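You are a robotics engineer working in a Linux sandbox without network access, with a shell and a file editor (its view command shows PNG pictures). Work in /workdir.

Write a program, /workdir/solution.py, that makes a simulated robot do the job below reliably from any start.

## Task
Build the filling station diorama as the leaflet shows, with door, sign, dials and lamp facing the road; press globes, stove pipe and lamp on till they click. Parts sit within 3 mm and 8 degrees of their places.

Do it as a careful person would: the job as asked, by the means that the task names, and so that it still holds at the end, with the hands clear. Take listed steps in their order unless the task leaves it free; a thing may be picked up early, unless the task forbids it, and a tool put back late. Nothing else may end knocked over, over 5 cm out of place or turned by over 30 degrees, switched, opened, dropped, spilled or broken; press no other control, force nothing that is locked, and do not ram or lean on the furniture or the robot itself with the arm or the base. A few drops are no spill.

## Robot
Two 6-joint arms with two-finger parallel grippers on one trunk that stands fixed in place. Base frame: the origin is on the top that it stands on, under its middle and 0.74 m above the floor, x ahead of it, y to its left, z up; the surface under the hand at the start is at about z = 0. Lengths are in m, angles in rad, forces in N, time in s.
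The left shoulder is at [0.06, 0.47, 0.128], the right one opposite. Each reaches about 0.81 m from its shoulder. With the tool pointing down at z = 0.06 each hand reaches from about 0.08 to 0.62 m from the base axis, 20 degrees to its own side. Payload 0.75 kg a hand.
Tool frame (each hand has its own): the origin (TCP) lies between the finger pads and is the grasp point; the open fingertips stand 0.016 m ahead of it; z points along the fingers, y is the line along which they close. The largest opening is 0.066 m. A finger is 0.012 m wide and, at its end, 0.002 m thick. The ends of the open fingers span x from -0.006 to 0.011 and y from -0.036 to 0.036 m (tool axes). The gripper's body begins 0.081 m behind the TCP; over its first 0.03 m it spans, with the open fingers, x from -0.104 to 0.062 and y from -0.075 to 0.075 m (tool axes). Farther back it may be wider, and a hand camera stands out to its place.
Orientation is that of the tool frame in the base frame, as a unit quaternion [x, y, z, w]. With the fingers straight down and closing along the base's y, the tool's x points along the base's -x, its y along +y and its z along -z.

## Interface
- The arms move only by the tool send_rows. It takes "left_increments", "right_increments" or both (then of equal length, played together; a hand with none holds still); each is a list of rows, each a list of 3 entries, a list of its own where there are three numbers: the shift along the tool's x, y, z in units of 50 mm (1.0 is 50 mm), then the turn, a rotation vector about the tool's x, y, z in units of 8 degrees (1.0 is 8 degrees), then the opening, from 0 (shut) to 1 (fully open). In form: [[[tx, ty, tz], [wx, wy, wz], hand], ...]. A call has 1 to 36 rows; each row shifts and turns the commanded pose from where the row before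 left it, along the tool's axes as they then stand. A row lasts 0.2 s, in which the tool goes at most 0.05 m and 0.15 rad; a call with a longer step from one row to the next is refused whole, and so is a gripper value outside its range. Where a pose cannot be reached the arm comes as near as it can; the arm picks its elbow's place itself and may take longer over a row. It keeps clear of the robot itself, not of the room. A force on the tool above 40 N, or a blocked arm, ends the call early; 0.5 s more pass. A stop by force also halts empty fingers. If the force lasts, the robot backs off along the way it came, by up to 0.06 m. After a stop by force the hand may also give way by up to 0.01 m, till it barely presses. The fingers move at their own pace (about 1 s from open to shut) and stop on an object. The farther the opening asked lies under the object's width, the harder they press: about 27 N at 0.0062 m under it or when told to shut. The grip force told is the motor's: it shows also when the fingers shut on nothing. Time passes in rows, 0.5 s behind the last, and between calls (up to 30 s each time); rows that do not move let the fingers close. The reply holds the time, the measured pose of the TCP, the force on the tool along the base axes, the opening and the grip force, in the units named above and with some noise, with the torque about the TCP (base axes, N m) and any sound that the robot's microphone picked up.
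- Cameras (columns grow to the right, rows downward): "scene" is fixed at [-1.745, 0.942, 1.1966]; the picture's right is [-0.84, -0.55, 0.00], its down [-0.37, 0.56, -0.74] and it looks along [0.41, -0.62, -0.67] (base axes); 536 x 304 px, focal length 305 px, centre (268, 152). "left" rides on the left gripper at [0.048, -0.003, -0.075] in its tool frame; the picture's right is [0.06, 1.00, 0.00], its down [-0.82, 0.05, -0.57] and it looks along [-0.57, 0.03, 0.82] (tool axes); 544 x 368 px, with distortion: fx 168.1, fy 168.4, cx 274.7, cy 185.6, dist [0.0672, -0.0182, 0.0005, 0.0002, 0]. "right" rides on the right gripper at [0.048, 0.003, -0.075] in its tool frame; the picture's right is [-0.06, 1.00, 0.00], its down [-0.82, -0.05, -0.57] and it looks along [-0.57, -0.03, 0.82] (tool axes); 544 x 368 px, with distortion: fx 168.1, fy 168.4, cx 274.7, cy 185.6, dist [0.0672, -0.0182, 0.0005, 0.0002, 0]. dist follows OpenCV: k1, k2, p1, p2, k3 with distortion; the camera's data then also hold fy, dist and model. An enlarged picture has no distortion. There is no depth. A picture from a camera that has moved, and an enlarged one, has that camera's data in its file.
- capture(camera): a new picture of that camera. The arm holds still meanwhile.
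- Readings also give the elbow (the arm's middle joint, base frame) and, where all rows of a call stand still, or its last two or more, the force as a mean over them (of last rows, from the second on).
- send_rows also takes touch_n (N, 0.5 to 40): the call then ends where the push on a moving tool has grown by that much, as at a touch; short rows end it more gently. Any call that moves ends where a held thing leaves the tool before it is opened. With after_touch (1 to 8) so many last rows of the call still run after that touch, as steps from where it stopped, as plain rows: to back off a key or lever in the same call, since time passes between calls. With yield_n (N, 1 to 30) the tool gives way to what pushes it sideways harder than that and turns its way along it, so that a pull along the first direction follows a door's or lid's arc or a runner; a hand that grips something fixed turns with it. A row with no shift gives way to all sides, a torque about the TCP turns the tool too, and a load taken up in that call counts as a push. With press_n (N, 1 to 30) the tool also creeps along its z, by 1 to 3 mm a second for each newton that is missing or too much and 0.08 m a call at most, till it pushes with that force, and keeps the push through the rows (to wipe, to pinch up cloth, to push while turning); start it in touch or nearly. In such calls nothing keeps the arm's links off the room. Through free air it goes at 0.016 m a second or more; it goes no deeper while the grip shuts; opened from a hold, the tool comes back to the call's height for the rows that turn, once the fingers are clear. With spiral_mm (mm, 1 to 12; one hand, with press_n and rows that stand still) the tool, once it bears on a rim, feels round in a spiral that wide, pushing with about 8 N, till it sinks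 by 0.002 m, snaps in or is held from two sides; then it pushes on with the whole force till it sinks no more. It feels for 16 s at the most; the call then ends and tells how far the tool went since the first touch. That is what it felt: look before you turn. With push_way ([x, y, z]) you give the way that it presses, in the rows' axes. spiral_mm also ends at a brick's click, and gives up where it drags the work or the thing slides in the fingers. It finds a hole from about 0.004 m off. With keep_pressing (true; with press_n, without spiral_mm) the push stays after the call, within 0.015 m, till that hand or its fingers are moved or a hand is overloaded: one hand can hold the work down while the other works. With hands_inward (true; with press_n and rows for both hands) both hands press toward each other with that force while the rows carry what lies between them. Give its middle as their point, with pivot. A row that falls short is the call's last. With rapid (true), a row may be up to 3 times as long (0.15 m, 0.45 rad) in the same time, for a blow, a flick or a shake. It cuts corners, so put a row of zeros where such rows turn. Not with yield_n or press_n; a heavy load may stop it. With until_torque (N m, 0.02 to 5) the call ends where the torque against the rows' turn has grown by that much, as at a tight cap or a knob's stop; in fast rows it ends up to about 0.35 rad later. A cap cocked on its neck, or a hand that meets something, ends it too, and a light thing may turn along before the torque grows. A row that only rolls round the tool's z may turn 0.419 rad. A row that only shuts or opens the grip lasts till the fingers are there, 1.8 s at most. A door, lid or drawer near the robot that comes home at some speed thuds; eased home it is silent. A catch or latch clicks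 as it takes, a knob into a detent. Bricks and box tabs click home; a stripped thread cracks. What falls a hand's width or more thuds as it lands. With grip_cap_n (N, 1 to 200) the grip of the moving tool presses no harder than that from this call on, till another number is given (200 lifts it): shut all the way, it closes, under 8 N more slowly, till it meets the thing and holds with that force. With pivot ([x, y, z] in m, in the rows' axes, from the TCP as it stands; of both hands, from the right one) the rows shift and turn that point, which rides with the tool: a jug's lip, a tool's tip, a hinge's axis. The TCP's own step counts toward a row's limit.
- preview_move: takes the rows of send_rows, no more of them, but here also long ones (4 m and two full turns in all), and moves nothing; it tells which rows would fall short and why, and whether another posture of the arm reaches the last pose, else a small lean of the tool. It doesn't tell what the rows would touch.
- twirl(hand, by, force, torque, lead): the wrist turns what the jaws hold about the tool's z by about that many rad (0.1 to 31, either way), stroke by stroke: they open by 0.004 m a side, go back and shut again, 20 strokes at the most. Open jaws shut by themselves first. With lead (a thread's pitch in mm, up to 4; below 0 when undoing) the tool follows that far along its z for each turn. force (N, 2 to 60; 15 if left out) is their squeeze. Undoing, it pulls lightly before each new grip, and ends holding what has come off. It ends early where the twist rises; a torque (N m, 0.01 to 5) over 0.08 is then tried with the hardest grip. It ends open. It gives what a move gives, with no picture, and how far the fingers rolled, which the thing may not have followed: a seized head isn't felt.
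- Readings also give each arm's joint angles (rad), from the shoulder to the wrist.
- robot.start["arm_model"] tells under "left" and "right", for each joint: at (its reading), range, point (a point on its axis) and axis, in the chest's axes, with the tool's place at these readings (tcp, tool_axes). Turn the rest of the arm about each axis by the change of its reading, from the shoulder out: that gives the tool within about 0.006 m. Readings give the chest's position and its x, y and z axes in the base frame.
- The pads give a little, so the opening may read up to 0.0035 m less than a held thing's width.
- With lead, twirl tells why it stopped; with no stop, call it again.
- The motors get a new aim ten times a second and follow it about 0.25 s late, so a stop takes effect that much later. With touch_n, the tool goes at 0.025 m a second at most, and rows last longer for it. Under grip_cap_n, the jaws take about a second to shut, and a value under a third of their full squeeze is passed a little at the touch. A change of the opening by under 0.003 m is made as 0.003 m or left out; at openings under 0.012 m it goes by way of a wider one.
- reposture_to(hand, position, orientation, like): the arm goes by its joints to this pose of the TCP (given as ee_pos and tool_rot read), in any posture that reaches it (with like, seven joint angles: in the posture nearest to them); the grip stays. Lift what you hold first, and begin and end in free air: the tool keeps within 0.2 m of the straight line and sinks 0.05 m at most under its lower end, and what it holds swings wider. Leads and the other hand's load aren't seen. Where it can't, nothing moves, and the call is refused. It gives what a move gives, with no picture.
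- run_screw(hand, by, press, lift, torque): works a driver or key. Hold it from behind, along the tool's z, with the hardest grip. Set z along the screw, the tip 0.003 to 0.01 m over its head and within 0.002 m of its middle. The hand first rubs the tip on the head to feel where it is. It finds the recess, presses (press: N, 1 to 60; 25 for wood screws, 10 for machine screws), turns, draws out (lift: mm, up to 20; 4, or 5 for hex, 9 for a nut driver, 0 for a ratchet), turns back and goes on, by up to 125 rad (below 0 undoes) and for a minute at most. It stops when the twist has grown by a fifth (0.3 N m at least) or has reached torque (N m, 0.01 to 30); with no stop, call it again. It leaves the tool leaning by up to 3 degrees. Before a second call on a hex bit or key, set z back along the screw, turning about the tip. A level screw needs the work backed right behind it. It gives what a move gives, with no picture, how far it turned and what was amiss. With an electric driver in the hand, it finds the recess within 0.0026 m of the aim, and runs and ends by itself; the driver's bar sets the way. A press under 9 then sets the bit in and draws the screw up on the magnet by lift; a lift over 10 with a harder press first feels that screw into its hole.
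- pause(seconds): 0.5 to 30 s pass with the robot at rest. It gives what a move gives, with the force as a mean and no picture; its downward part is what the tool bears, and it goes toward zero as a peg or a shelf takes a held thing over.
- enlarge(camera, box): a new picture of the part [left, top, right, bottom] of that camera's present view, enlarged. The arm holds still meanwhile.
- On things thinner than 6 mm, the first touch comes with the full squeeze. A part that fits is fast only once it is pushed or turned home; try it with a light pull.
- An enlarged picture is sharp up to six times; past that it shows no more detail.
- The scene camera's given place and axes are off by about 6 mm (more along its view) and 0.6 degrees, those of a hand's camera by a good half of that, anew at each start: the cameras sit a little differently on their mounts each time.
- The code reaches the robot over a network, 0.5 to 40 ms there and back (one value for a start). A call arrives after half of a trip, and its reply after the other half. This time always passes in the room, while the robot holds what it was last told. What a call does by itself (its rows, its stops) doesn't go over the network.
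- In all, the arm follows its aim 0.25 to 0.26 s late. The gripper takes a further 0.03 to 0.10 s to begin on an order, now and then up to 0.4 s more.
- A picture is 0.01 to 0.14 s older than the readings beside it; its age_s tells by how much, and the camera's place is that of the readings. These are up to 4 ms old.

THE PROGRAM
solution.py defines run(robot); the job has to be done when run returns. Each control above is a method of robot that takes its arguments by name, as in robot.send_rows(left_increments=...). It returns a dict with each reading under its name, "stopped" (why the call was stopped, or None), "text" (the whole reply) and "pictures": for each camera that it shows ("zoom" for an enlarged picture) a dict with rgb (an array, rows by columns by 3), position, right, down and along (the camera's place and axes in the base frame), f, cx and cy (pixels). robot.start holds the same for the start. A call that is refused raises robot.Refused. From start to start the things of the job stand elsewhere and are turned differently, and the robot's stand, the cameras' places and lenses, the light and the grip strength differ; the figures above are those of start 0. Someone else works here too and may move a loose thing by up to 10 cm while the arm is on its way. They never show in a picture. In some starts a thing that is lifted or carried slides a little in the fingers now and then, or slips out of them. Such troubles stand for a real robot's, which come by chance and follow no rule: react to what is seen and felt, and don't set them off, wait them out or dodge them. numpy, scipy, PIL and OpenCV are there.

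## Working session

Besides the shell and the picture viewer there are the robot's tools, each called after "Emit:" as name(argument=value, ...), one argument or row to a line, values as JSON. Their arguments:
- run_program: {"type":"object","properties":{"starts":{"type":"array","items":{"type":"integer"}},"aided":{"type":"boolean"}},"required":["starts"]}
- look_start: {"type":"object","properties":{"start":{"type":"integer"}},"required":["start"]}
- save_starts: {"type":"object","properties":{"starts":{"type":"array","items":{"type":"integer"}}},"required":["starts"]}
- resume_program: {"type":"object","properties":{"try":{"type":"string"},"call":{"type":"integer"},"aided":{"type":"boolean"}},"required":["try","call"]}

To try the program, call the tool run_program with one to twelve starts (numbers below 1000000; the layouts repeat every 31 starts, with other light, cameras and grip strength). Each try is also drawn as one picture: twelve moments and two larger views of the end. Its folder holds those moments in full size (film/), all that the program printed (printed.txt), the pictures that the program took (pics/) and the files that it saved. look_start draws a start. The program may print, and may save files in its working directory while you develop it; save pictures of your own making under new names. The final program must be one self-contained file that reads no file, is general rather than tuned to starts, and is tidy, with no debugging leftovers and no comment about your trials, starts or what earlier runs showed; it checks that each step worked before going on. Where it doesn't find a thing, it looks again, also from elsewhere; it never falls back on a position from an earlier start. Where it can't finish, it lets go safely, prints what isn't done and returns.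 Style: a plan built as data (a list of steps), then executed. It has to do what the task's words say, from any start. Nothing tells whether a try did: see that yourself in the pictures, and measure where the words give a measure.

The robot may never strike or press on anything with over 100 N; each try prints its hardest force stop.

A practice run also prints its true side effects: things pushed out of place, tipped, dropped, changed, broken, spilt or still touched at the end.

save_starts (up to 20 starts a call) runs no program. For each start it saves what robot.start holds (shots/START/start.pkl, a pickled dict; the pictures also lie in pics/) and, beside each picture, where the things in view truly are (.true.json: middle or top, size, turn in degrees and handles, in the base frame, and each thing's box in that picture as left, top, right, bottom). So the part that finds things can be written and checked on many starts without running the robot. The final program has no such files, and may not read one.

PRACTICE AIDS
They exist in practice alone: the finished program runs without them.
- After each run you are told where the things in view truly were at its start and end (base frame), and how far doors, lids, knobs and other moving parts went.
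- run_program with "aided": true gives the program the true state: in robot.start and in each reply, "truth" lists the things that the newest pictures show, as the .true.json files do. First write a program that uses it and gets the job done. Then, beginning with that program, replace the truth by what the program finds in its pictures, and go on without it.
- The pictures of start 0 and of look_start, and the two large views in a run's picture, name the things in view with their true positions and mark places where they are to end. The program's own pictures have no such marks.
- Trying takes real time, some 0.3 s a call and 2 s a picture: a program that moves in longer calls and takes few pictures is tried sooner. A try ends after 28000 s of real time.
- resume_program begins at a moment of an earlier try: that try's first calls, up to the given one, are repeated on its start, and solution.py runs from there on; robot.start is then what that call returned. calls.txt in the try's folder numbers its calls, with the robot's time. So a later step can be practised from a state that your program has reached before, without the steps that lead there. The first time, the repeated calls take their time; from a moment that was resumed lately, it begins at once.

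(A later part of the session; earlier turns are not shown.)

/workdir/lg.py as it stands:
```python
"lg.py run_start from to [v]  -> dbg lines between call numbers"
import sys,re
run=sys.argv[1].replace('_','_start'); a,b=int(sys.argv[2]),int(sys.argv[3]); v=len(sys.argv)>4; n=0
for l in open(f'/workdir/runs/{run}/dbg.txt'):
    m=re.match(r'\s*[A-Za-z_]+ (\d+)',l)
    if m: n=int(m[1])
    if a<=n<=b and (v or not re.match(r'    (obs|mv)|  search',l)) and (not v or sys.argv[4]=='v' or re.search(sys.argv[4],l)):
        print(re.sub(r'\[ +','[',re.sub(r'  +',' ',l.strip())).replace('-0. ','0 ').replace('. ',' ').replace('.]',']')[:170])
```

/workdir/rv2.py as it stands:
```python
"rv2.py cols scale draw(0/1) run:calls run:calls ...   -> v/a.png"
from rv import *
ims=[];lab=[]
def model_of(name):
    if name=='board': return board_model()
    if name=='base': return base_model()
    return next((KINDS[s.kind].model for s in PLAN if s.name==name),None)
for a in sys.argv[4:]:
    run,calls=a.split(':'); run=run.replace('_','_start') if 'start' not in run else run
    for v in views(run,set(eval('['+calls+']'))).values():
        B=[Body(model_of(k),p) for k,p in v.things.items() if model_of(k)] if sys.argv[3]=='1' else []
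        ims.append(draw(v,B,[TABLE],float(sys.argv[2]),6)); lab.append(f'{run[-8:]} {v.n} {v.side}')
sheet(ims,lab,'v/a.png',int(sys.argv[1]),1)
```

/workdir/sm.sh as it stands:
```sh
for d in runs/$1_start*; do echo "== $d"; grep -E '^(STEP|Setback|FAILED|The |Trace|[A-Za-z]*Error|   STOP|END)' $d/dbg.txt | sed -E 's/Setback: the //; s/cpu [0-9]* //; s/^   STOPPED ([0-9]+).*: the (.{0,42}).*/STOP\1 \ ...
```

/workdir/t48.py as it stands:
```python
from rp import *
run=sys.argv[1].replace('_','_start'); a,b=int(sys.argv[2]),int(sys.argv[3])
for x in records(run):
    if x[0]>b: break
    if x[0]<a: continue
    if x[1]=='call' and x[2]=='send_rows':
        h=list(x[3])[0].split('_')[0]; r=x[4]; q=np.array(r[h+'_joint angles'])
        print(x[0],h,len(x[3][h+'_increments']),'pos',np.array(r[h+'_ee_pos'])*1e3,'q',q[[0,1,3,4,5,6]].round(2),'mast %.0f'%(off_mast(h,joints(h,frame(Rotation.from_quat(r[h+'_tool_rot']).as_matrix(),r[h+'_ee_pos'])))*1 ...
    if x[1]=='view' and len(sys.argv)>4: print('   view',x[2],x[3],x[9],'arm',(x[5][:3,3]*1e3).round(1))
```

Emit:
run_program(
  starts=[33,36,15,16,19,22,24,27,28,52,56,61],
)

```text
start 33: the program ran to its end; ended at 1470 s after 786 calls; force stops 0; side effects: none; picture: runs/021_start33/film.png
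truly, at the start (base frame, m): shop counter middle [0.176, 0.4, 0.01], turned 7.0 degrees; brick back wall middle [0.427, 0.311, 0.047], turned -90.0 degrees; brick side wall middle [0.355, 0.336, 0.047], turned -90.0 degrees; brick side wall middle [0.283, 0.336, 0.047], turned -90.0 degrees; shop front middle [0.295, 0.216, 0.047], turned 0.0 degrees; flat roof middle [0.407, -0.259, 0.02], turned -88.0 degrees; garage sign middle [0.427, 0.201, 0.024], turned -90.0 degrees; pump island middle [0.286, -0.255, 0.019], turned 64.0 degrees; red petrol pump middle [0.2, -0.073, 0.04], turned -21.0 degrees; yellow petrol pump middle [0.176, -0.115, 0.04], turned 43.0 degrees; oil drum middle [0.22, -0.336, 0.025], turned -54.0 degrees; stove pipe middle [0.289, -0.374, 0.017], turned 165.0 degrees; pump globe middle [0.289, 0.162, 0.018], turned -11.0 degrees; street lamp middle [0.343, -0.398, 0.013], turned -85.0 degrees; diorama base middle [0.325, -0.009, 0.059], turned -90.0 degrees; blue project board middle [0.315, -0.009, 0.01], turned -90.0 degrees
truly, at the end (base frame, m): shop counter middle [0.176, 0.4, 0.01], turned 7.0 degrees; brick side wall middle [0.366, 0.107, 0.063], turned 0.0 degrees; brick side wall middle [0.367, 0.006, 0.063], turned 180.0 degrees; shop front middle [0.336, 0.056, 0.063], turned -90.0 degrees; flat roof middle [0.366, 0.057, 0.112], turned -90.0 degrees; garage sign middle [0.334, 0.057, 0.125], turned -90.0 degrees; pump island middle [0.279, -0.064, 0.035], turned 90.0 degrees; red petrol pump middle [0.28, -0.041, 0.067], turned -90.0 degrees; yellow petrol pump middle [0.28, -0.087, 0.067], turned -90.0 degrees; oil drum middle [0.371, -0.041, 0.041], turned 147.0 degrees; picket fence middle [0.401, -0.089, 0.045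], turned -90.0 degrees; stove pipe middle [0.386, 0.017, 0.129], turned -178.0 degrees; pump globe middle [0.28, -0.041, 0.104], turned 122.0 degrees; pump globe middle [0.28, -0.087, 0.104], turned 75.0 degrees; street lamp middle [0.337, -0.127, 0.078], turned -90.0 degrees
missing ['counter']

start 36: the program ran to its end; ended at 1144 s after 659 calls; force stops 0; side effects: none; picture: runs/021_start36/film.png
truly, at the start (base frame, m): shop counter middle [0.319, 0.256, 0.024], turned 100.0 degrees; brick back wall middle [0.427, 0.211, 0.047], turned -90.0 degrees; brick side wall middle [0.355, 0.236, 0.047], turned -90.0 degrees; brick side wall middle [0.283, 0.236, 0.047], turned -90.0 degrees; shop front middle [0.295, 0.116, 0.047], turned 0.0 degrees; flat roof middle [0.407, -0.359, 0.02], turned -88.0 degrees; garage sign middle [0.427, 0.101, 0.024], turned -90.0 degrees; pump island middle [0.291, -0.316, 0.019], turned 126.0 degrees; oil drum middle [0.239, -0.489, 0.025], turned 36.0 degrees; picket fence middle [0.197, 0.096, 0.029], turned -90.0 degrees; stove pipe middle [0.33, -0.47, 0.017], turned 37.0 degrees; street lamp middle [0.463, -0.454, 0.013], turned 49.0 degrees; diorama base middle [0.325, -0.109, 0.059], turned -90.0 degrees; blue project board middle [0.315, -0.109, 0.01], turned -90.0 degrees; diorama leaflet middle [0.59, -0.094, 0.133], turned -92.0 degrees
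truly, at the end (base frame, m): brick side wall middle [0.366, -0.094, 0.063], turned 0.0 degrees; shop front middle [0.335, -0.044, 0.063], turned -90.0 degrees; flat roof middle [0.366, -0.044, 0.112], turned -90.0 degrees; garage sign middle [0.335, -0.044, 0.125], turned -91.0 degrees; pump island middle [0.279, -0.164, 0.035], turned 90.0 degrees; red petrol pump middle [0.279, -0.141, 0.067], turned -90.0 degrees; yellow petrol pump middle [0.28, -0.186, 0.067], turned -90.0 degrees; oil drum middle [0.371, -0.141, 0.041], turned -79.0 degrees; picket fence middle [0.401, -0.188, 0.045], turned -90.0 degrees; stove pipe middle [0.386, -0.084, 0.129], turned -19.0 degrees; pump globe middle [0.28, -0.186, 0.104], turned 76.0 degrees; pump globe middle [0.279, -0.141, 0.104], turned 92.0 degrees; street lamp middle [0.337, -0.227, 0.078], turned -91.0 degrees; diorama base middle [0.325, -0.109, 0.059], turned -90.0 degrees; blue project board middle [0.315, -0.109, 0.01], turned -90.0 degrees
missing []

start 15: the program ran to its end; ended at 1334 s after 818 calls; force stops 0; side effects: none; picture: runs/021_start15/film.png
truly, at the start (base frame, m): shop counter middle [0.238, 0.406, 0.01], turned 6.0 degrees; brick back wall middle [0.477, 0.311, 0.047], turned -90.0 degrees; brick side wall middle [0.405, 0.336, 0.047], turned -90.0 degrees; brick side wall middle [0.333, 0.336, 0.047], turned -90.0 degrees; shop front middle [0.345, 0.216, 0.047], turned 0.0 degrees; flat roof middle [0.464, -0.249, 0.02], turned 94.0 degrees; garage sign middle [0.477, 0.201, 0.024], turned -90.0 degrees; pump island middle [0.342, -0.23, 0.019], turned 49.0 degrees; red petrol pump middle [0.234, -0.176, 0.04], turned 76.0 degrees; yellow petrol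 pump middle [0.231, -0.124, 0.04], turned -48.0 degrees; oil drum middle [0.258, -0.33, 0.025], turned -58.0 degrees; picket fence middle [0.247, 0.196, 0.029], turned -90.0 degrees; stove pipe middle [0.405, -0.45, 0.008], turned 67.0 degrees; pump globe middle [0.224, 0.262, 0.018], turned 85.0 degrees; pump globe middle [0.249, -0.243, 0.018], turned -67.0 degrees; street lamp middle [0.222, -0.378, 0.013], turned -141.0 degrees
truly, at the end (base frame, m): shop counter middle [0.419, 0.057, 0.04], turned -91.0 degrees; brick side wall middle [0.417, 0.106, 0.063], turned -180.0 degrees; brick side wall middle [0.417, 0.006, 0.063], turned 180.0 degrees; shop front middle [0.385, 0.056, 0.063], turned -90.0 degrees; flat roof middle [0.417, 0.056, 0.112], turned -90.0 degrees; garage sign middle [0.386, 0.055, 0.125], turned -90.0 degrees; pump island middle [0.329, -0.064, 0.035], turned 90.0 degrees; red petrol pump middle [0.329, -0.041, 0.067], turned -90.0 degrees; yellow petrol pump middle [0.329, -0.087, 0.067], turned -90.0 degrees; oil drum middle [0.421, -0.041, 0.041], turned 142.0 degrees; picket fence middle [0.451, -0.089, 0.045], turned -90.0 degrees; stove pipe middle [0.437, 0.016, 0.129], turned -108.0 degrees; pump globe middle [0.329, -0.087, 0.104], turned -3.0 degrees; pump globe middle [0.329, -0.041, 0.104], turned 106.0 degrees; street lamp middle [0.387, -0.127, 0.078], turned -90.0 degrees
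missing []

start 16: the program ran to its end; ended at 1401 s after 888 calls; force stops 0; side effects: none; picture: runs/021_start16/film.png
truly, at the start (base frame, m): shop counter middle [0.226, 0.394, 0.021], turned 100.0 degrees; brick back wall middle [0.477, 0.311, 0.047], turned -90.0 degrees; brick side wall middle [0.405, 0.336, 0.047], turned -90.0 degrees; brick side wall middle [0.333, 0.336, 0.047], turned -90.0 degrees; shop front middle [0.345, 0.216, 0.047], turned 0.0 degrees; flat roof middle [0.457, -0.259, 0.02], turned -88.0 degrees; garage sign middle [0.477, 0.201, 0.024], turned -90.0 degrees; pump island middle [0.36, -0.254, 0.019], turned 86.0 degrees; red petrol pump middle [0.244, -0.099, 0.04], turned -116.0 degrees; yellow petrol pump middle [0.168, -0.3, 0.011], turned 10.0 degrees; oil drum middle [0.236, -0.377, 0.025], turned -25.0 degrees; picket fence middle [0.247, 0.196, 0.029], turned -90.0 degrees; stove pipe middle [0.295, -0.409, 0.013], turned 151.0 degrees; pump globe middle [0.243, 0.014, 0.018], turned -143.0 degrees; pump globe middle [0.355, 0.261, 0.018], turned 69.0 degrees; street lamp middle [0.386, -0.388, 0.014], turned -94.0 degrees
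truly, at the end (base frame, m): shop counter middle [0.444, 0.056, 0.04], turned 82.0 degrees; brick side wall middle [0.406, 0.369, 0.035], turned 53.0 degrees; brick side wall middle [0.435, 0.007, 0.063], turned 173.0 degrees; shop front middle [0.411, 0.061, 0.063], turned -98.0 degrees; flat roof middle [0.441, 0.058, 0.112], turned -98.0 degrees; garage sign middle [0.41, 0.062, 0.125], turned -98.0 degrees; pump island middle [0.339, -0.051, 0.035], turned -98.0 degrees; red petrol pump middle [0.343, -0.028, 0.067], turned -98.0 degrees; yellow petrol pump middle [0.336, -0.074, 0.067], turned -98.0 degrees; oil drum middle [0.434, -0.04, 0.041], turned -85.0 degrees; picket fence middle [0.457, -0.091, 0.045], turned -98.0 degrees; stove pipe middle [0.455, 0.015, 0.129], turned 159.0 degrees; pump globe middle [0.336, -0.074, 0.104], turned 109.0 degrees; pump globe middle [0.343, -0.028, 0.104], turned 94.0 degrees; street lamp middle [0.388, -0.12, 0.078], turned -97.0 degrees
missing ['left side wall']

start 19: the program ran to its end; ended at 1073 s after 613 calls; force stops 0; side effects: none; picture: runs/021_start19/film.png
truly, at the start (base frame, m): shop counter middle [0.204, 0.334, 0.021], turned 174.0 degrees; brick back wall middle [0.477, 0.311, 0.047], turned -90.0 degrees; brick side wall middle [0.405, 0.336, 0.047], turned -90.0 degrees; brick side wall middle [0.333, 0.336, 0.047], turned -90.0 degrees; shop front middle [0.345, 0.216, 0.047], turned 0.0 degrees; flat roof middle [0.435, -0.286, 0.02], turned -1.0 degrees; garage sign middle [0.477, 0.201, 0.024], turned -90.0 degrees; pump island middle [0.317, -0.179, 0.019], turned 178.0 degrees; red petrol pump middle [0.244, -0.098, 0.04], turned -18.0 degrees;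 yellow petrol pump middle [0.281, -0.236, 0.04], turned 63.0 degrees; oil drum middle [0.311, -0.366, 0.025], turned 129.0 degrees; picket fence middle [0.247, 0.196, 0.029], turned -90.0 degrees; stove pipe middle [0.43, -0.354, 0.017], turned 24.0 degrees; pump globe middle [0.225, -0.201, 0.018], turned -110.0 degrees; pump globe middle [0.325, 0.168, 0.018], turned -162.0 degrees; street lamp middle [0.225, -0.387, 0.009], turned 59.0 degrees
truly, at the end (base frame, m): brick side wall middle [0.416, 0.106, 0.063], turned -180.0 degrees; brick side wall middle [0.416, 0.006, 0.063], turned -180.0 degrees; shop front middle [0.385, 0.056, 0.063], turned -90.0 degrees; flat roof middle [0.417, 0.056, 0.112], turned -90.0 degrees; garage sign middle [0.386, 0.055, 0.125], turned -90.0 degrees; pump island middle [0.329, -0.064, 0.035], turned -90.0 degrees; red petrol pump middle [0.33, -0.041, 0.067], turned -90.0 degrees; yellow petrol pump middle [0.33, -0.087, 0.067], turned -90.0 degrees; oil drum middle [0.421, -0.041, 0.041], turned -31.0 degrees; picket fence middle [0.451, -0.089, 0.045], turned -90.0 degrees; stove pipe middle [0.437, 0.016, 0.129], turned 102.0 degrees; pump globe middle [0.33, -0.041, 0.104], turned -132.0 degrees; pump globe middle [0.33, -0.087, 0.104], turned 1.0 degrees; street lamp middle [0.387, -0.127, 0.078], turned -89.0 degrees
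missing []

start 22: the program ran to its end; ended at 1018 s after 616 calls; force stops 0; side effects: none; picture: runs/021_start22/film.png
truly, at the start (base frame, m): shop counter middle [0.225, 0.331, 0.024], turned -151.0 degrees; brick back wall middle [0.427, 0.311, 0.047], turned -90.0 degrees; brick side wall middle [0.355, 0.336, 0.047], turned -90.0 degrees; brick side wall middle [0.283, 0.336, 0.047], turned -90.0 degrees; shop front middle [0.295, 0.216, 0.047], turned 0.0 degrees; flat roof middle [0.407, -0.259, 0.02], turned -88.0 degrees; garage sign middle [0.427, 0.201, 0.024], turned -90.0 degrees; pump island middle [0.31, -0.254, 0.019], turned 86.0 degrees; red petrol pump middle [0.128, -0.23, 0.009], turned 79.0 degrees; yellow petrol pump middle [0.253, -0.237, 0.04], turned -89.0 degrees; oil drum middle [0.177, -0.348, 0.025], turned 66.0 degrees; picket fence middle [0.197, 0.196, 0.029], turned -90.0 degrees; stove pipe middle [0.444, -0.372, 0.017], turned 86.0 degrees; pump globe middle [0.212, -0.187, 0.018], turned 68.0 degrees; street lamp middle [0.262, -0.319, 0.017], turned 178.0 degrees; diorama base middle [0.325, -0.009, 0.059], turned -90.0 degrees
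truly, at the end (base frame, m): brick side wall middle [0.366, 0.006, 0.063], turned 180.0 degrees; brick side wall middle [0.366, 0.106, 0.063], turned 0.0 degrees; shop front middle [0.335, 0.056, 0.063], turned -90.0 degrees; flat roof middle [0.366, 0.056, 0.112], turned -90.0 degrees; garage sign middle [0.335, 0.056, 0.125], turned -91.0 degrees; pump island middle [0.279, -0.064, 0.035], turned 90.0 degrees; red petrol pump middle [0.279, -0.041, 0.067], turned -90.0 degrees; yellow petrol pump middle [0.28, -0.087, 0.067], turned -90.0 degrees; oil drum middle [0.371, -0.041, 0.041], turned -53.0 degrees; picket fence middle [0.401, -0.089, 0.045], turned -90.0 degrees; stove pipe middle [0.386, 0.016, 0.129], turned 108.0 degrees; pump globe middle [0.28, -0.087, 0.104], turned 100.0 degrees; pump globe middle [0.279, -0.041, 0.104], turned -120.0 degrees; street lamp middle [0.337, -0.127, 0.078], turned -91.0 degrees
missing []

start 24: the program ran to its end; ended at 1120 s after 637 calls; force stops 0; side effects: none; picture: runs/021_start24/film.png
truly, at the start (base frame, m): shop counter middle [0.154, 0.297, 0.021], turned 130.0 degrees; brick back wall middle [0.427, 0.311, 0.047], turned -90.0 degrees; brick side wall middle [0.355, 0.336, 0.047], turned -90.0 degrees; brick side wall middle [0.283, 0.336, 0.047], turned -90.0 degrees; shop front middle [0.295, 0.216, 0.047], turned 0.0 degrees; flat roof middle [0.407, -0.259, 0.02], turned -88.0 degrees; garage sign middle [0.427, 0.201, 0.024], turned -90.0 degrees; pump island middle [0.31, -0.254, 0.019], turned 86.0 degrees; red petrol pump middle [0.187, -0.256, 0.04], turned -53.0 degrees; yellow petrol pump middle [0.191, -0.086, 0.04], turned 44.0 degrees; oil drum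 middle [0.171, -0.39, 0.025], turned -31.0 degrees; picket fence middle [0.197, 0.196, 0.029], turned -90.0 degrees; pump globe middle [0.193, 0.129, 0.018], turned 9.0 degrees; street lamp middle [0.316, -0.377, 0.013], turned -21.0 degrees; diorama base middle [0.325, -0.009, 0.059], turned -90.0 degrees; blue project board middle [0.315, -0.009, 0.01], turned -90.0 degrees
truly, at the end (base frame, m): shop counter middle [0.369, 0.057, 0.04], turned 90.0 degrees; brick back wall middle [0.397, 0.056, 0.063], turned 90.0 degrees; brick side wall middle [0.366, 0.006, 0.063], turned -180.0 degrees; brick side wall middle [0.366, 0.106, 0.063], turned 0.0 degrees; shop front middle [0.335, 0.056, 0.063], turned -90.0 degrees; flat roof middle [0.366, 0.056, 0.112], turned -90.0 degrees; garage sign middle [0.336, 0.055, 0.125], turned -90.0 degrees; pump island middle [0.279, -0.063, 0.035], turned -90.0 degrees; red petrol pump middle [0.28, -0.04, 0.067], turned -90.0 degrees; yellow petrol pump middle [0.28, -0.086, 0.067], turned -90.0 degrees; oil drum middle [0.371, -0.04, 0.041], turned -144.0 degrees; picket fence middle [0.401, -0.088, 0.045], turned -90.0 degrees; stove pipe middle [0.386, 0.016, 0.129], turned -150.0 degrees; pump globe middle [0.28, -0.04, 0.104], turned 90.0 degrees; pump globe middle [0.28, -0.086, 0.104], turned -107.0 degrees; street lamp middle [0.337, -0.127, 0.078], turned -90.0 degrees
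missing []

start 27: the program ran to its end; ended at 1145 s after 700 calls; force stops 0; side effects: none; picture: runs/021_start27/film.png
truly, at the start (base frame, m): shop counter middle [0.253, 0.293, 0.024], turned -15.0 degrees; brick back wall middle [0.477, 0.311, 0.047], turned -90.0 degrees; brick side wall middle [0.405, 0.336, 0.047], turned -90.0 degrees; brick side wall middle [0.333, 0.336, 0.047], turned -90.0 degrees; shop front middle [0.345, 0.216, 0.047], turned 0.0 degrees; flat roof middle [0.457, -0.259, 0.02], turned -88.0 degrees; garage sign middle [0.477, 0.201, 0.024], turned -90.0 degrees; pump island middle [0.36, -0.254, 0.019], turned 86.0 degrees; red petrol pump middle [0.254, -0.201, 0.04], turned -118.0 degrees; yellow petrol pump middle [0.265, -0.253, 0.04], turned -176.0 degrees; oil drum middle [0.308, -0.368, 0.025], turned -91.0 degrees; picket fence middle [0.247, 0.196, 0.029], turned -90.0 degrees; stove pipe middle [0.52, -0.343, 0.013], turned 142.0 degrees; pump globe middle [0.353, 0.178, 0.018], turned -56.0 degrees; pump globe middle [0.254, -0.133, 0.018], turned 100.0 degrees; street lamp middle [0.224, -0.386, 0.014], turned -82.0 degrees
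truly, at the end (base frame, m): brick side wall middle [0.416, 0.106, 0.063], turned -180.0 degrees; brick side wall middle [0.417, 0.006, 0.063], turned -180.0 degrees; shop front middle [0.386, 0.056, 0.063], turned -90.0 degrees; flat roof middle [0.416, 0.056, 0.112], turned -90.0 degrees; garage sign middle [0.384, 0.057, 0.125], turned -90.0 degrees; pump island middle [0.329, -0.064, 0.035], turned 90.0 degrees; red petrol pump middle [0.33, -0.041, 0.067], turned -90.0 degrees; yellow petrol pump middle [0.329, -0.087, 0.067], turned -90.0 degrees; oil drum middle [0.421, -0.041, 0.041], turned 112.0 degrees; picket fence middle [0.451, -0.089, 0.045], turned -90.0 degrees; stove pipe middle [0.436, 0.016, 0.129], turned 102.0 degrees; pump globe middle [0.33, -0.041, 0.104], turned 90.0 degrees; pump globe middle [0.329, -0.087, 0.104], turned 92.0 degrees; street lamp middle [0.387, -0.127, 0.078], turned -91.0 degrees
missing []

start 28: the program ran to its end; ended at 1010 s after 616 calls; force stops 0; side effects: none; picture: runs/021_start28/film.png
truly, at the start (base frame, m): shop counter middle [0.253, 0.321, 0.024], turned -84.0 degrees; brick back wall middle [0.477, 0.311, 0.047], turned -90.0 degrees; brick side wall middle [0.405, 0.336, 0.047], turned -90.0 degrees; brick side wall middle [0.333, 0.336, 0.047], turned -90.0 degrees; shop front middle [0.345, 0.216, 0.047], turned 0.0 degrees; flat roof middle [0.457, -0.259, 0.02], turned -88.0 degrees; garage sign middle [0.477, 0.201, 0.024], turned -90.0 degrees; pump island middle [0.323, -0.2, 0.019], turned 29.0 degrees; red petrol pump middle [0.235, -0.267, 0.04], turned 11.0 degrees; yellow petrol pump middle [0.299, -0.281, 0.04], turned 16.0 degrees; picket fence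 middle [0.247, 0.196, 0.029], turned -90.0 degrees; stove pipe middle [0.317, -0.35, 0.017], turned 175.0 degrees; pump globe middle [0.233, 0.074, 0.018], turned -141.0 degrees; pump globe middle [0.34, 0.259, 0.018], turned 123.0 degrees; street lamp middle [0.203, -0.395, 0.009], turned -139.0 degrees; diorama base middle [0.375, -0.009, 0.059], turned -90.0 degrees
truly, at the end (base frame, m): brick side wall middle [0.418, 0.105, 0.063], turned 180.0 degrees; brick side wall middle [0.417, 0.005, 0.063], turned 180.0 degrees; shop front middle [0.387, 0.056, 0.063], turned -90.0 degrees; flat roof middle [0.418, 0.055, 0.112], turned -90.0 degrees; garage sign middle [0.387, 0.056, 0.125], turned -91.0 degrees; pump island middle [0.33, -0.064, 0.035], turned 90.0 degrees; red petrol pump middle [0.33, -0.041, 0.067], turned -91.0 degrees; yellow petrol pump middle [0.33, -0.087, 0.067], turned -90.0 degrees; oil drum middle [0.421, -0.041, 0.041], turned 40.0 degrees; picket fence middle [0.452, -0.089, 0.045], turned -90.0 degrees; stove pipe middle [0.437, 0.015, 0.129], turned 177.0 degrees; pump globe middle [0.33, -0.087, 0.104], turned 0.0 degrees; pump globe middle [0.33, -0.041, 0.104], turned 90.0 degrees; street lamp middle [0.387, -0.127, 0.078], turned -91.0 degrees
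missing []

start 52: the program ran to its end; ended at 1385 s after 824 calls; force stops 0; side effects: none; picture: runs/021_start52/film.png
truly, at the start (base frame, m): shop counter middle [0.203, 0.363, 0.024], turned 133.0 degrees; brick back wall middle [0.427, 0.311, 0.047], turned -90.0 degrees; brick side wall middle [0.355, 0.336, 0.047], turned -90.0 degrees; brick side wall middle [0.283, 0.336, 0.047], turned -90.0 degrees; shop front middle [0.295, 0.216, 0.047], turned 0.0 degrees; flat roof middle [0.407, -0.259, 0.02], turned -88.0 degrees; garage sign middle [0.427, 0.201, 0.024], turned -90.0 degrees; pump island middle [0.31, -0.254, 0.019], turned 86.0 degrees; red petrol pump middle [0.111, -0.075, 0.009], turned 66.0 degrees; yellow petrol pump middle [0.194, -0.183, 0.04], turned -20.0 degrees; oil drum middle [0.376, -0.368, 0.025], turned 3.0 degrees; picket fence middle [0.197, 0.196, 0.029], turned -90.0 degrees; stove pipe middle [0.173, -0.381, 0.017], turned 33.0 degrees; pump globe middle [0.199, -0.223, 0.018], turned 153.0 degrees; street lamp middle [0.429, -0.368, 0.017], turned 140.0 degrees; diorama base middle [0.325, -0.009, 0.059], turned -90.0 degrees
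truly, at the end (base frame, m): brick side wall middle [0.366, 0.006, 0.063], turned 180.0 degrees; brick side wall middle [0.366, 0.106, 0.063], turned 0.0 degrees; shop front middle [0.335, 0.056, 0.063], turned -90.0 degrees; flat roof middle [0.367, 0.055, 0.112], turned -90.0 degrees; garage sign middle [0.336, 0.055, 0.125], turned -90.0 degrees; pump island middle [0.279, -0.064, 0.035], turned 90.0 degrees; red petrol pump middle [0.279, -0.041, 0.067], turned -90.0 degrees; yellow petrol pump middle [0.279, -0.087, 0.067], turned -90.0 degrees; oil drum middle [0.371, -0.041, 0.041], turned -154.0 degrees; picket fence middle [0.401, -0.089, 0.045], turned -90.0 degrees; stove pipe middle [0.387, 0.015, 0.129], turned 127.0 degrees; pump globe middle [0.279, -0.041, 0.104], turned 134.0 degrees; pump globe middle [0.279, -0.087, 0.104], turned -110.0 degrees; street lamp middle [0.337, -0.127, 0.078], turned -89.0 degrees
missing []

start 56: the program ran to its end; ended at 1267 s after 798 calls; force stops 1, the hardest at 40 N; side effects: none; picture: runs/021_start56/film.png
truly, at the start (base frame, m): shop counter middle [0.203, 0.239, 0.024], turned -27.0 degrees; brick back wall middle [0.427, 0.261, 0.047], turned -90.0 degrees; brick side wall middle [0.355, 0.286, 0.047], turned -90.0 degrees; brick side wall middle [0.283, 0.286, 0.047], turned -90.0 degrees; shop front middle [0.295, 0.166, 0.047], turned 0.0 degrees; flat roof middle [0.407, -0.309, 0.02], turned -88.0 degrees; garage sign middle [0.427, 0.151, 0.024], turned -90.0 degrees; pump island middle [0.304, -0.292, 0.019], turned -50.0 degrees; red petrol pump middle [0.178, -0.316, 0.04], turned 138.0 degrees; yellow petrol pump middle [0.126, -0.168, 0.011], turned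 -6.0 degrees; oil drum middle [0.19, -0.439, 0.025], turned -54.0 degrees; picket fence middle [0.197, 0.146, 0.029], turned -90.0 degrees; pump globe middle [0.184, 0.042, 0.018], turned -156.0 degrees; pump globe middle [0.18, -0.099, 0.018], turned -15.0 degrees; street lamp middle [0.264, -0.439, 0.017], turned 99.0 degrees; diorama base middle [0.325, -0.059, 0.059], turned -90.0 degrees
truly, at the end (base frame, m): brick side wall middle [0.366, -0.044, 0.063], turned 180.0 degrees; shop front middle [0.335, 0.007, 0.063], turned -90.0 degrees; flat roof middle [0.366, 0.007, 0.112], turned -90.0 degrees; garage sign middle [0.334, 0.007, 0.125], turned -90.0 degrees; pump island middle [0.279, -0.114, 0.035], turned -90.0 degrees; red petrol pump middle [0.28, -0.091, 0.067], turned -90.0 degrees; yellow petrol pump middle [0.279, -0.137, 0.067], turned -90.0 degrees; oil drum middle [0.371, -0.091, 0.041], turned -142.0 degrees; picket fence middle [0.401, -0.139, 0.045], turned -90.0 degrees; stove pipe middle [0.386, -0.033, 0.129], turned 56.0 degrees; pump globe middle [0.28, -0.091, 0.104], turned 43.0 degrees; pump globe middle [0.279, -0.137, 0.104], turned 90.0 degrees; street lamp middle [0.336, -0.177, 0.078], turned -90.0 degrees; diorama base middle [0.325, -0.059, 0.059], turned -90.0 degrees; blue project board middle [0.315, -0.059, 0.01], turned -90.0 degrees
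truly, parts that move: brown mailer front wall turns from 90 (shut) to 0 (open) degrees: 0 at the start, 0 to 0 on the way, 0 at the end
missing []

start 61: the program ran to its end; ended at 1028 s after 616 calls; force stops 0; side effects: none; picture: runs/021_start61/film.png
truly, at the start (base frame, m): shop counter middle [0.209, 0.345, 0.021], turned 138.0 degrees; brick back wall middle [0.427, 0.261, 0.047], turned -90.0 degrees; brick side wall middle [0.355, 0.286, 0.047], turned -90.0 degrees; brick side wall middle [0.283, 0.286, 0.047], turned -90.0 degrees; shop front middle [0.295, 0.166, 0.047], turned 0.0 degrees; flat roof middle [0.407, -0.309, 0.02], turned -88.0 degrees; garage sign middle [0.427, 0.151, 0.024], turned -90.0 degrees; pump island middle [0.31, -0.304, 0.019], turned 86.0 degrees; red petrol pump middle [0.188, -0.121, 0.04], turned -115.0 degrees; yellow petrol pump middle [0.172, -0.224, 0.04], turned -15.0 degrees; oil drum middle [0.274, -0.441, 0.025], turned 67.0 degrees; picket fence middle [0.197, 0.146, 0.029], turned -90.0 degrees; stove pipe middle [0.24, -0.357, 0.017], turned 93.0 degrees; pump globe middle [0.18, -0.309, 0.018], turned -156.0 degrees; street lamp middle [0.466, -0.442, 0.013], turned 20.0 degrees; diorama base middle [0.325, -0.059, 0.059], turned -90.0 degrees
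truly, at the end (base frame, m): brick side wall middle [0.366, -0.044, 0.063], turned 180.0 degrees; brick side wall middle [0.366, 0.056, 0.063], turned -180.0 degrees; shop front middle [0.335, 0.006, 0.063], turned -90.0 degrees; flat roof middle [0.366, 0.006, 0.112], turned -90.0 degrees; garage sign middle [0.334, 0.006, 0.125], turned -90.0 degrees; pump island middle [0.279, -0.114, 0.035], turned 90.0 degrees; red petrol pump middle [0.279, -0.091, 0.067], turned -90.0 degrees; yellow petrol pump middle [0.279, -0.137, 0.067], turned -89.0 degrees; oil drum middle [0.371, -0.091, 0.041], turned 5.0 degrees; picket fence middle [0.401, -0.139, 0.045], turned -90.0 degrees; stove pipe middle [0.386, -0.034, 0.129], turned -165.0 degrees; pump globe middle [0.279, -0.137, 0.104], turned 7.0 degrees; pump globe middle [0.279, -0.091, 0.104], turned 45.0 degrees; street lamp middle [0.337, -0.177, 0.078], turned -92.0 degrees; diorama base middle [0.325, -0.059, 0.059], turned -90.0 degrees; blue project board middle [0.315, -0.059, 0.01], turned -90.0 degrees
missing []
```

```bash
cd /workdir; bash sm.sh 021 | cut -c1-260; python lg.py 021_33 36 200 | grep -E "^(plan|confirm|Setb|seek|grip|STEP|FAIL)" | cut -c1-150 | head -30
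```

```text
== runs/021_start15
 776 yellow pump's globe|END 818 {'send_rows': [557, 756.5564222335815], 'capture': [|

== runs/021_start16
 90 left side wall|left side wall does not show over its place.|left side wall does not show over its place.|left side wall is not where it was thought to be.|The left side wall is nowhere to be seen.|FAILED left side wall
 514 oil drum|oil drum does not show before the fingers.|oil drum is not where it was thought to be.
 840 yellow pump's globe|END 888 {'send_rows': [574, 832.2193138599396], 'capture': [|

== runs/021_start19
 572 yellow pump's globe|END 613 {'send_rows': [424, 646.2671687602997], 'capture': [|

== runs/021_start22
 580 yellow pump's globe|END 616 {'send_rows': [400, 646.6429448127747], 'capture': [|

== runs/021_start24
 597 yellow pump's globe|END 637 {'send_rows': [439, 697.0014891624451], 'capture': [|

== runs/021_start27
 662 yellow pump's globe|END 700 {'send_rows': [502, 712.9839949607849], 'capture': [|

== runs/021_start28
 567 yellow pump's globe|END 616 {'send_rows': [425, 638.0794987678528], 'capture': [|

== runs/021_start33
STEP 73 counter|fingers did not close on the counter as they should.|fingers did not close on the counter as they should.|fingers did not close on the counter as they should.|fingers did not close on the counter as they should.|fingers did not close on the cou
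 720 yellow pump's globe|END 786 {'send_rows': [548, 755.4441423416138], 'capture': [|

== runs/021_start36
 276 stove pipe|stove pipe is not where it was thought to be.
 624 yellow pump's globe|END 659 {'send_rows': [452, 680.5514795780182], 'capture': [|

== runs/021_start52
 271 stove pipe|fingers did not close on the stove pipe as they should.
 676 yellow pump's globe|yellow pump's globe cannot be gripped and carried as it seem|yellow pump's globe has slid too far in the fingers.|END 824 {'send_rows': [543, 801.2211651802063], 'capture': [|

== runs/021_start56
 616 lamp|STOP652 force on the tool passed its limit at 40 N|fingers did not close on the lamp as they should.
 758 yellow pump's globe|END 798 {'send_rows': [587, 757.6112787723541], 'capture': [|

== runs/021_start61
 570 yellow pump's globe|END 616 {'send_rows': [425, 618.6967244148254], 'capture': [|

seek 37 t41 shop front 0.46 [301 223 47]
seek 37 t41 back wall 1.01 [437 313 47]
seek 37 t41 left side wall 0.69 [367 341 47]
seek 37 t41 right side wall 0.71 [296 344 47]
seek 37 t41 roof 1.06 [394 -256 19]
seek 37 t41 red pump 0.61 [196 -60 39]
seek 37 t41 yellow pump 0.86 [170 -101 39]
seek 37 t41 oil drum 0.92 [205 -326 26]
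seek 37 t41 counter 0.59 [192 412 10]
seek 37 t41 pump island 1.25 [273 -246 18]
seek 37 t41 lamp 0.89 [325 -393 13]
seek 37 t41 sign 0.73 [432 204 24]
seek 37 t41 fence 0.33 [203 223 29]
seek 37 t41 stove pipe 0.89 [272 -367 17]
seek 37 t41 red pump's globe 1.18 [178 -195 18]
seek 37 t41 yellow pump's globe 0.84 [294 169 18]
seek 73 t109 fence 0.65 [203 207 29]
STEP 73 t109 cpu 79 counter
plan 73 t109 counter left 41.5 tilt 32 az 94 cam up > tilt 32 az -30 cam up station [0 0 14] w44 d12
confirm 75 t145 counter 0.34/0.51/0.78 0.34/0.51/0.78 moved [-0.9 0 -0.4 -1.5 -0.2 0.4]
confirm 77 t147 counter 0.34/0.51/0.78 0.43/0.56/0.87 0.34/0.51/0.78 0.43/0.56/0.87 moved [0 -0.1 0.9 1.3 -0.2 0.1]
grip 89 t157 0.0 -> 0.0 F 22.6 moved [-0.2 0.1 0.5 0.1 0.1 -0.1]
Setback: the fingers did not close on the counter as they should.
grip 90 t159 52.9 -> 52.4 F 0.0 moved [0.4 0.1 0.1 0 0 0.2]
plan 91 t161 counter left 42.4 tilt 32 az 94 cam lo > tilt 32 az -30 cam lo station [0 0 14] w44 d12
confirm 94 t200 counter 0.34/0.36/0.81 0.34/0.36/0.81 moved [0.1 0.4 -0.5 -1 0.6 0.3]
confirm 96 t202 counter 0.34/0.36/0.80 0.39/0.36/0.88 0.34/0.36/0.80 0.39/0.37/0.88 moved [-0.1 -0.6 0.3 -0.7 0.1 -0.1]
grip 108 t213 0.0 -> 0.0 F 25.5 moved [0.3 -0.3 0.8 0.1 -0.2 -0.1]
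Setback: the fingers did not close on the counter as they should.
grip 109 t214 52.9 -> 52.7 F 0.1 moved [-0.2 -0.2 0.2 0 -0.1 -0.2]
```

```bash
cd /workdir && python lg.py 021_16 36 260 | cut -c1-150 | head -75
```

```text
weigh shop front 0.25 -> 0.25
seek 39 t42 shop front 0.45 [351 216 47]
seek 39 t42 back wall 1.00 [485 308 47]
seek 39 t42 left side wall 0.78 [414 335 47]
seek 39 t42 right side wall 0.72 [343 336 47]
seek 39 t42 roof 1.05 [453 -261 19]
weigh red pump 0.15 -> 0.15
seek 39 t42 red pump 0.62 [244 -94 39]
seek 39 t42 yellow pump 0.95 [162 -295 12]
seek 39 t42 oil drum 0.93 [230 -374 25]
seek 39 t42 counter 0.64 [236 398 20]
seek 39 t42 pump island 1.15 [356 -252 18]
seek 39 t42 lamp 0.93 [379 -389 14]
weigh sign -0.44 -> 0.44 REVERSED
weigh sign 0.45 -> 0.89
weigh sign 0.66 -> 1.55
seek 39 t42 sign 0.74 [482 199 24]
seek 39 t42 fence 0.51 [253 207 29]
seek 39 t42 stove pipe 1.09 [287 -408 13]
seek 39 t42 red pump's globe 1.05 [362 261 18]
seek 39 t42 yellow pump's globe 0.81 [245 16 18]
STEP 39 t42 cpu 64 counter
plan 39 t42 counter left 17.2 tilt 9 az 112 cam up > tilt 24 az 30 cam up station [0 0 21] w18 d6
confirm 41 t76 counter 0.57/0.43/0.90 0.57/0.45/0.90 moved [-0.1 -0.8 -1.1 -0.7 0.3 -0.3]
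confirm 43 t77 counter 0.57/0.43/0.90 0.64/0.36/0.92 0.57/0.45/0.90 0.65/0.39/0.92 moved [-0.1 0.1 1.1 0.2 -1.2 0.3]
grip 49 t83 0.0 -> 17.3 F 24.1 moved [0.9 0.4 0.9 0.1 0.1 -0.4]
regain 51 t85 counter sup 0.69 sh 0.95 n 37 moved [0 0.3 -0.1 -0.4 0.6 0.2]
regain 54 t89 counter sup 0.50 sh 0.98 n 37 moved [-0.1 0 -0.1 -0.1 0.4 0 ]
bear 58 t94 [0 0 0] read [-2.6 4.3 1.3] moved [0.2 0 0 0.1 0 0 ] {}
grip 59 t95 29.2 -> 29.1 F 0.0 moved [0 0 0 0 0 0]
plan 60 t97 counter left 4.2 tilt 6 az -152 cam lo > tilt 6 az -91 cam lo final [0 0 21] w18 d6
confirm 62 t100 counter 0.69/0.54/0.91 0.69/0.55/0.91 moved [-0.1 -0.4 -0.6 -0.3 -0.6 -0.2]
confirm 64 t102 counter 0.69/0.54/0.91 0.75/0.44/0.95 0.69/0.54/0.91 0.75/0.44/0.95 moved [-0.3 -0.1 -0.3 0 -0.2 0.2]
grip 69 t107 0.0 -> 17.3 F 24.0 moved [0.1 0 0.6 0.1 0 0 ]
regain 71 t108 counter sup 0.55 sh 0.95 n 69 moved [-0.1 -0.2 0.4 -0.1 0.3 -0.1]
regain 74 t113 counter sup 0.27 sh 0.86 n 68 moved [0 0.1 0.2 0.6 0 -0.1]
watch 74 t113 True offset [-0.5 -3.5 36.4 0.2 0.5 -0.4] sd [0.33 0.4 0.57 0.34 0.62 0.39]
stand_by 76 t123 right az -169 out 128 up 49
regain 77 t123 counter sup 0.46 sh 0.89 n 89 moved [0 0.1 -0.6 0.2 -0.6 0 ]
watch 77 t123 True offset [-0.8 -4.3 32.7 0.7 0.9 -0.4] sd [0.31 0.2 0.22 0.23 0.51 0.36]
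regain 79 t124 counter sup 0.40 sh 0.90 n 97 moved [0.1 0.1 0.2 0 -0.3 0 ]
watch 79 t124 True offset [1 -0.3 14.5 0.4 0.3 -0.3] sd [0.43 0.21 0.26 0.26 0.49 0.38]
regain 80 t124 counter sup 0.24 sh 0.83 n 69 moved [-0.1 0 0 0 0.5 0 ]
watch 80 t124 True offset [0.9 -0.4 14.3 -0.1 0.3 -0.3] sd [0.26 0.18 0.2 0.22 0.44 0.29]
peck 85 t129 True offset [0.3 0.9 5.2 0.1 0.1 -0.1] sd
slide_home 86 t130 True offset [0.3 0.6 -0.3 0.1 0.1 -0.3] sd
faces_right 86 t130 True offset [0.3 0.6 -0.3 0.1 0.1 -0.3] sd
bear 87 t131 [0 0 0] read [-6.3 6.1 -2.9] moved [-0.1 0.1 0.2 0 0 0 ] {}
grip 88 t132 29.2 -> 29.3 F 0.0 moved [-0.8 -0.1 -0.5 -0.1 -0.1 0 ]
regain 90 t134 counter sup 0.34 sh 0.91 n 125 moved [0 -0.3 -0.1 0.2 -0.7 -0.3]
check 90 t134 None offset [0.3 0.2 -0.1 0.7 0.2 -0.3] sd
STEP 90 t134 cpu 122 left side wall
plan 90 t134 left side wall left 3.9 tilt 6 az 87 cam lo > tilt 6 az -1 cam lo final [0 0 66] w5 d6
confirm 95 t154 left side wall 0.46/0.27/0.88 0.47/0.28/0.89 moved [-0.9 0 0 -0.5 0.2 0 ]
confirm 97 t156 left side wall 0.46/0.27/0.88 0.47/0.07/0.82 0.47/0.28/0.89 0.46/0.07/0.81 moved [-0.8 -0.1 0.2 0.2 0.1 0 ]
grip 106 t164 0.0 -> 4.0 F 23.8 moved [0.2 -0.1 -0.8 0.1 0.1 -0.2]
regain 108 t166 left side wall sup 0.75 sh 0.89 n 45 moved [0.1 0.1 0 0 -0.2 -0.1]
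regain 111 t172 left side wall sup 0.76 sh 0.97 n 44 moved [-0.1 0 0 0.1 0 0.1]
watch 111 t172 True offset [-0.1 0.3 100.4 0.1 -0.1 0.4] sd [0.45 0.35 0.82 0.24 0.44 0.3 ]
stand_by 112 t178 right az -74 out 170 up 50
regain 113 t178 left side wall sup 0.53 sh 0.94 n 148 moved [0.1 0.1 -0.2 0.1 0.1 0.1]
watch 113 t178 True offset [-0.2 -0.3 100.2 0.2 0 0.3] sd [0.27 0.36 0.3 0.25 0.25 0.33]
regain 115 t179 left side wall sup 0.58 sh 0.92 n 159 moved [-0.2 0 -0.5 0.2 0.2 0.1]
watch 115 t179 True offset [-1.4 0.2 82 0.2 0.1 -0.3] sd [0.31 0.6 0.31 0.44 0.26 0.41]
regain 116 t179 left side wall sup 0.74 sh 0.96 n 45 moved [0 0 0 -0.2 0 -0.1]
watch 116 t179 True offset [-1.5 0 82 -0.1 0.1 -0.3] sd [0.25 0.3 0.26 0.21 0.23 0.27]
peck 121 t184 False offset [-0.7 -1.7 74.8 -0.4 -0.2 0.1] sd
peck 126 t188 True offset [3.4 -0.4 72.4 -0.1 -0.6 0.4] sd
bear 129 t195 [0 0 0] read [-8.8 8.9 -5.6] moved [-1 0.7 1.1 0.4 0.1 -0.2] {}
LOOSEN 130 t195 right
regain 130 t195 left side wall sup 0.00 sh 0.31 n 167 moved [0 0 0 0 0 0]
watch 130 t195 False offset [11.4 -6.5 33.6 -1.8 -2.8 0 ] sd [5.7 3.89 1.58 1.51 2.02 1.04]
LOOSEN 131 t195 left
regain 131 t195 left side wall sup 0.68 sh 0.82 n 39 moved [-14.8 0.9 19.2 0.6 33.3 -0.8]
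watch 131 t195 True offset [-20.3 -2.9 47.4 -1.8 30.5 3.2] sd [1.57 0.68 1.4 0.75 1.42 1.11]
```

```bash
cd /workdir && python lg.py 021_16 116 129 v | grep -v obs | cut -c1-130; python t48.py 021_16 116 129 | cut -c1-100;  python lg.py 021_16 131 190 | grep -E "^(plan|confirm|Setb|seek|grip|STEP|FAIL|watch|peck|slide)" | cut -c1-130 | head -20; python rv2.py 3 0.6 1 021_16:115,116,130,131 
```

```text
regain 116 t179 left side wall sup 0.74 sh 0.96 n 45 moved [0 0 0 -0.2 0 -0.1]
watch 116 t179 True offset [-1.5 0 82 -0.1 0.1 -0.3] sd [0.25 0.3 0.26 0.21 0.23 0.27]
mv 117 t180 1 off [1.1 1 -0.9 -0.3 0.1 0 ] F [-1 0.5 2.4]
mv 118 t181 1 off [1.8 1 -0.5 0.2 -0.2 0.5] F [-10.2 10.5 -5.6]
mv 119 t182 1 off [0.7 0.5 -0.9 0.2 0.1 -0.2] F [10.9 -11.4 1.4]
mv 120 t182 1 off [-1.5 -0.3 0.4 0 0 -0.1] F [14.2 -14.2 3.4]
mv 121 t184 5 off [-1 -1.2 4.4 -0.4 -0.1 0.1] F [5 -5.6 11.4]
peck 121 t184 False offset [-0.7 -1.7 74.8 -0.4 -0.2 0.1] sd
mv 122 t185 1 off [-0.8 0.3 1.7 -0.1 0.1 0.3] F [-9.8 9.9 -5.1]
mv 123 t185 1 off [-0.5 0 1 -0.1 0.1 0.3] F [-6 6.4 -0.6]
mv 124 t186 1 off [0.7 0.3 -0.1 0.2 -0.3 -0.3] F [0.9 -1.5 3.8]
mv 125 t187 1 off [-0.7 -0.2 -0.6 -0.1 0.2 -0.3] F [-11 11.6 -6.1]
mv 126 t188 4 off [2.6 -0.2 1.9 -0.1 -0.6 0.5] F [9.3 -9.2 12.3]
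peck 126 t188 True offset [3.4 -0.4 72.4 -0.1 -0.6 0.4] sd
mv 128 t194 8 off [7.5 2.1 35.6 -2.1 -2.9 0.2] F [-16.4 18 24 ]
bear 129 t195 [0 0 0] read [-8.8 8.9 -5.6] moved [-1 0.7 1.1 0.4 0.1 -0.2] {}
117 left 1 pos [420.  104.3 175.4] q [ 0.82  0.49  1.05 -0.06  1.51  0.77] mast 296 None []
118 left 1 pos [420.7 104.4 175.7] q [ 0.82  0.5   1.04 -0.07  1.52  0.78] mast 295 None []
119 left 1 pos [419.6 103.8 175.3] q [ 0.82  0.5   1.04 -0.06  1.52  0.77] mast 295 None []
120 left 1 pos [417.3 103.  176.6] q [ 0.82  0.49  1.04 -0.06  1.52  0.77] mast 293 None []
121 left 5 pos [417.9 102.1 173.6] q [ 0.82  0.49  1.06 -0.06  1.49  0.78] mast 293 None []
122 left 1 pos [418.  103.6 177.9] q [ 0.82  0.49  1.04 -0.06  1.52  0.78] mast 294 None []
123 left 1 pos [418.3 103.3 177.2] q [ 0.82  0.49  1.04 -0.06  1.52  0.78] mast 294 None []
124 left 1 pos [419.5 103.6 176.1] q [ 0.82  0.49  1.04 -0.07  1.51  0.77] mast 294 None []
125 left 1 pos [418.1 103.1 175.6] q [ 0.82  0.49  1.04 -0.06  1.51  0.77] mast 294 None []
126 left 4 pos [421.4 103.1 171.1] q [ 0.82  0.5   1.06 -0.07  1.49  0.78] mast 294 None []
127 left 16 pos [437.  104.7 131.9] q [ 0.8   0.48  1.21 -0.08  1.27  0.8 ] mast 301 None []
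128 left 8 pos [449.3 103.2 131.3] q [ 0.78  0.54  1.12 -0.08  1.33  0.78] mast 305 None []
129 left 3 pos [448.3 103.9 132.4] q [ 0.78  0.54  1.12 -0.08  1.34  0.77] mast 305 None []
watch 131 t195 True offset [-20.3 -2.9 47.4 -1.8 30.5 3.2] sd [1.57 0.68 1.4 0.75 1.42 1.11]
slide_home 131 t195 False offset [-20.3 -2.9 47.4 -1.8 30.5 3.2] sd
peck 134 t202 True offset [-1.2 1.7 69.7 0.3 0.1 -0.2] sd
watch 138 t209 False offset [2.7 -11 28.1 -0.9 -3.4 -3.6] sd [6.46 4.91 2.26 1.28 2.45 1.92]
watch 139 t209 False offset [2.5 -10.5 28 -0.7 -3.4 -3.9] sd [6.4 5.15 1.65 1.28 2.45 1.91]
slide_home 139 t209 X offset [2.5 -10.5 28 -0.7 -3.4 -3.9] sd
Setback: the left side wall does not show over its place.
watch 144 t222 False offset [-2.9 -1.3 99.6 0.3 0.3 -0.3] sd [7.03 5.96 2.39 1.83 3.17 2.17]
watch 146 t229 False offset [12.5 10.2 96.9 0.4 0.6 2.7] sd [4.35 5.66 2.39 1.83 3.17 2.05]
watch 148 t232 False offset [-0.3 1.6 81.7 0 0.2 0.5] sd [4.44 5.62 2.41 1.89 3.24 2.09]
watch 149 t232 True offset [-2.3 -1.5 83 -0.8 0.3 0.3] sd [3.2 0.59 1.73 0.35 2.87 0.88]
peck 154 t238 True offset [0.8 0.2 69.3 0 0.1 0.3] sd
watch 158 t244 False offset [-11 -15.1 22.1 -1 -2.7 -1.8] sd [6.42 3.74 2.35 1.28 3.49 1.57]
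watch 159 t244 False offset [-10.7 -15.2 22.6 -1.1 -2.7 -1.7] sd [6.4 3.77 2.14 1.28 3.49 1.57]
slide_home 159 t244 X offset [-10.7 -15.2 22.6 -1.1 -2.7 -1.7] sd
Setback: the left side wall does not show over its place.
grip 173 t273 14.0 -> 14.1 F 0.1 moved [-0.1 -0.1 -0.1 0.1 0 0.2]
plan 174 t275 left side wall left 7.3 tilt 19 az 160 cam up > tilt 6 az -4 cam up final [0 0 66] w5 d6
confirm 177 t285 left side wall 0.02/-0.76/0.29 0.25/0.04/0.63 moved [0 0 0 0 0 0]
Setback: the left side wall is not where it was thought to be.
```

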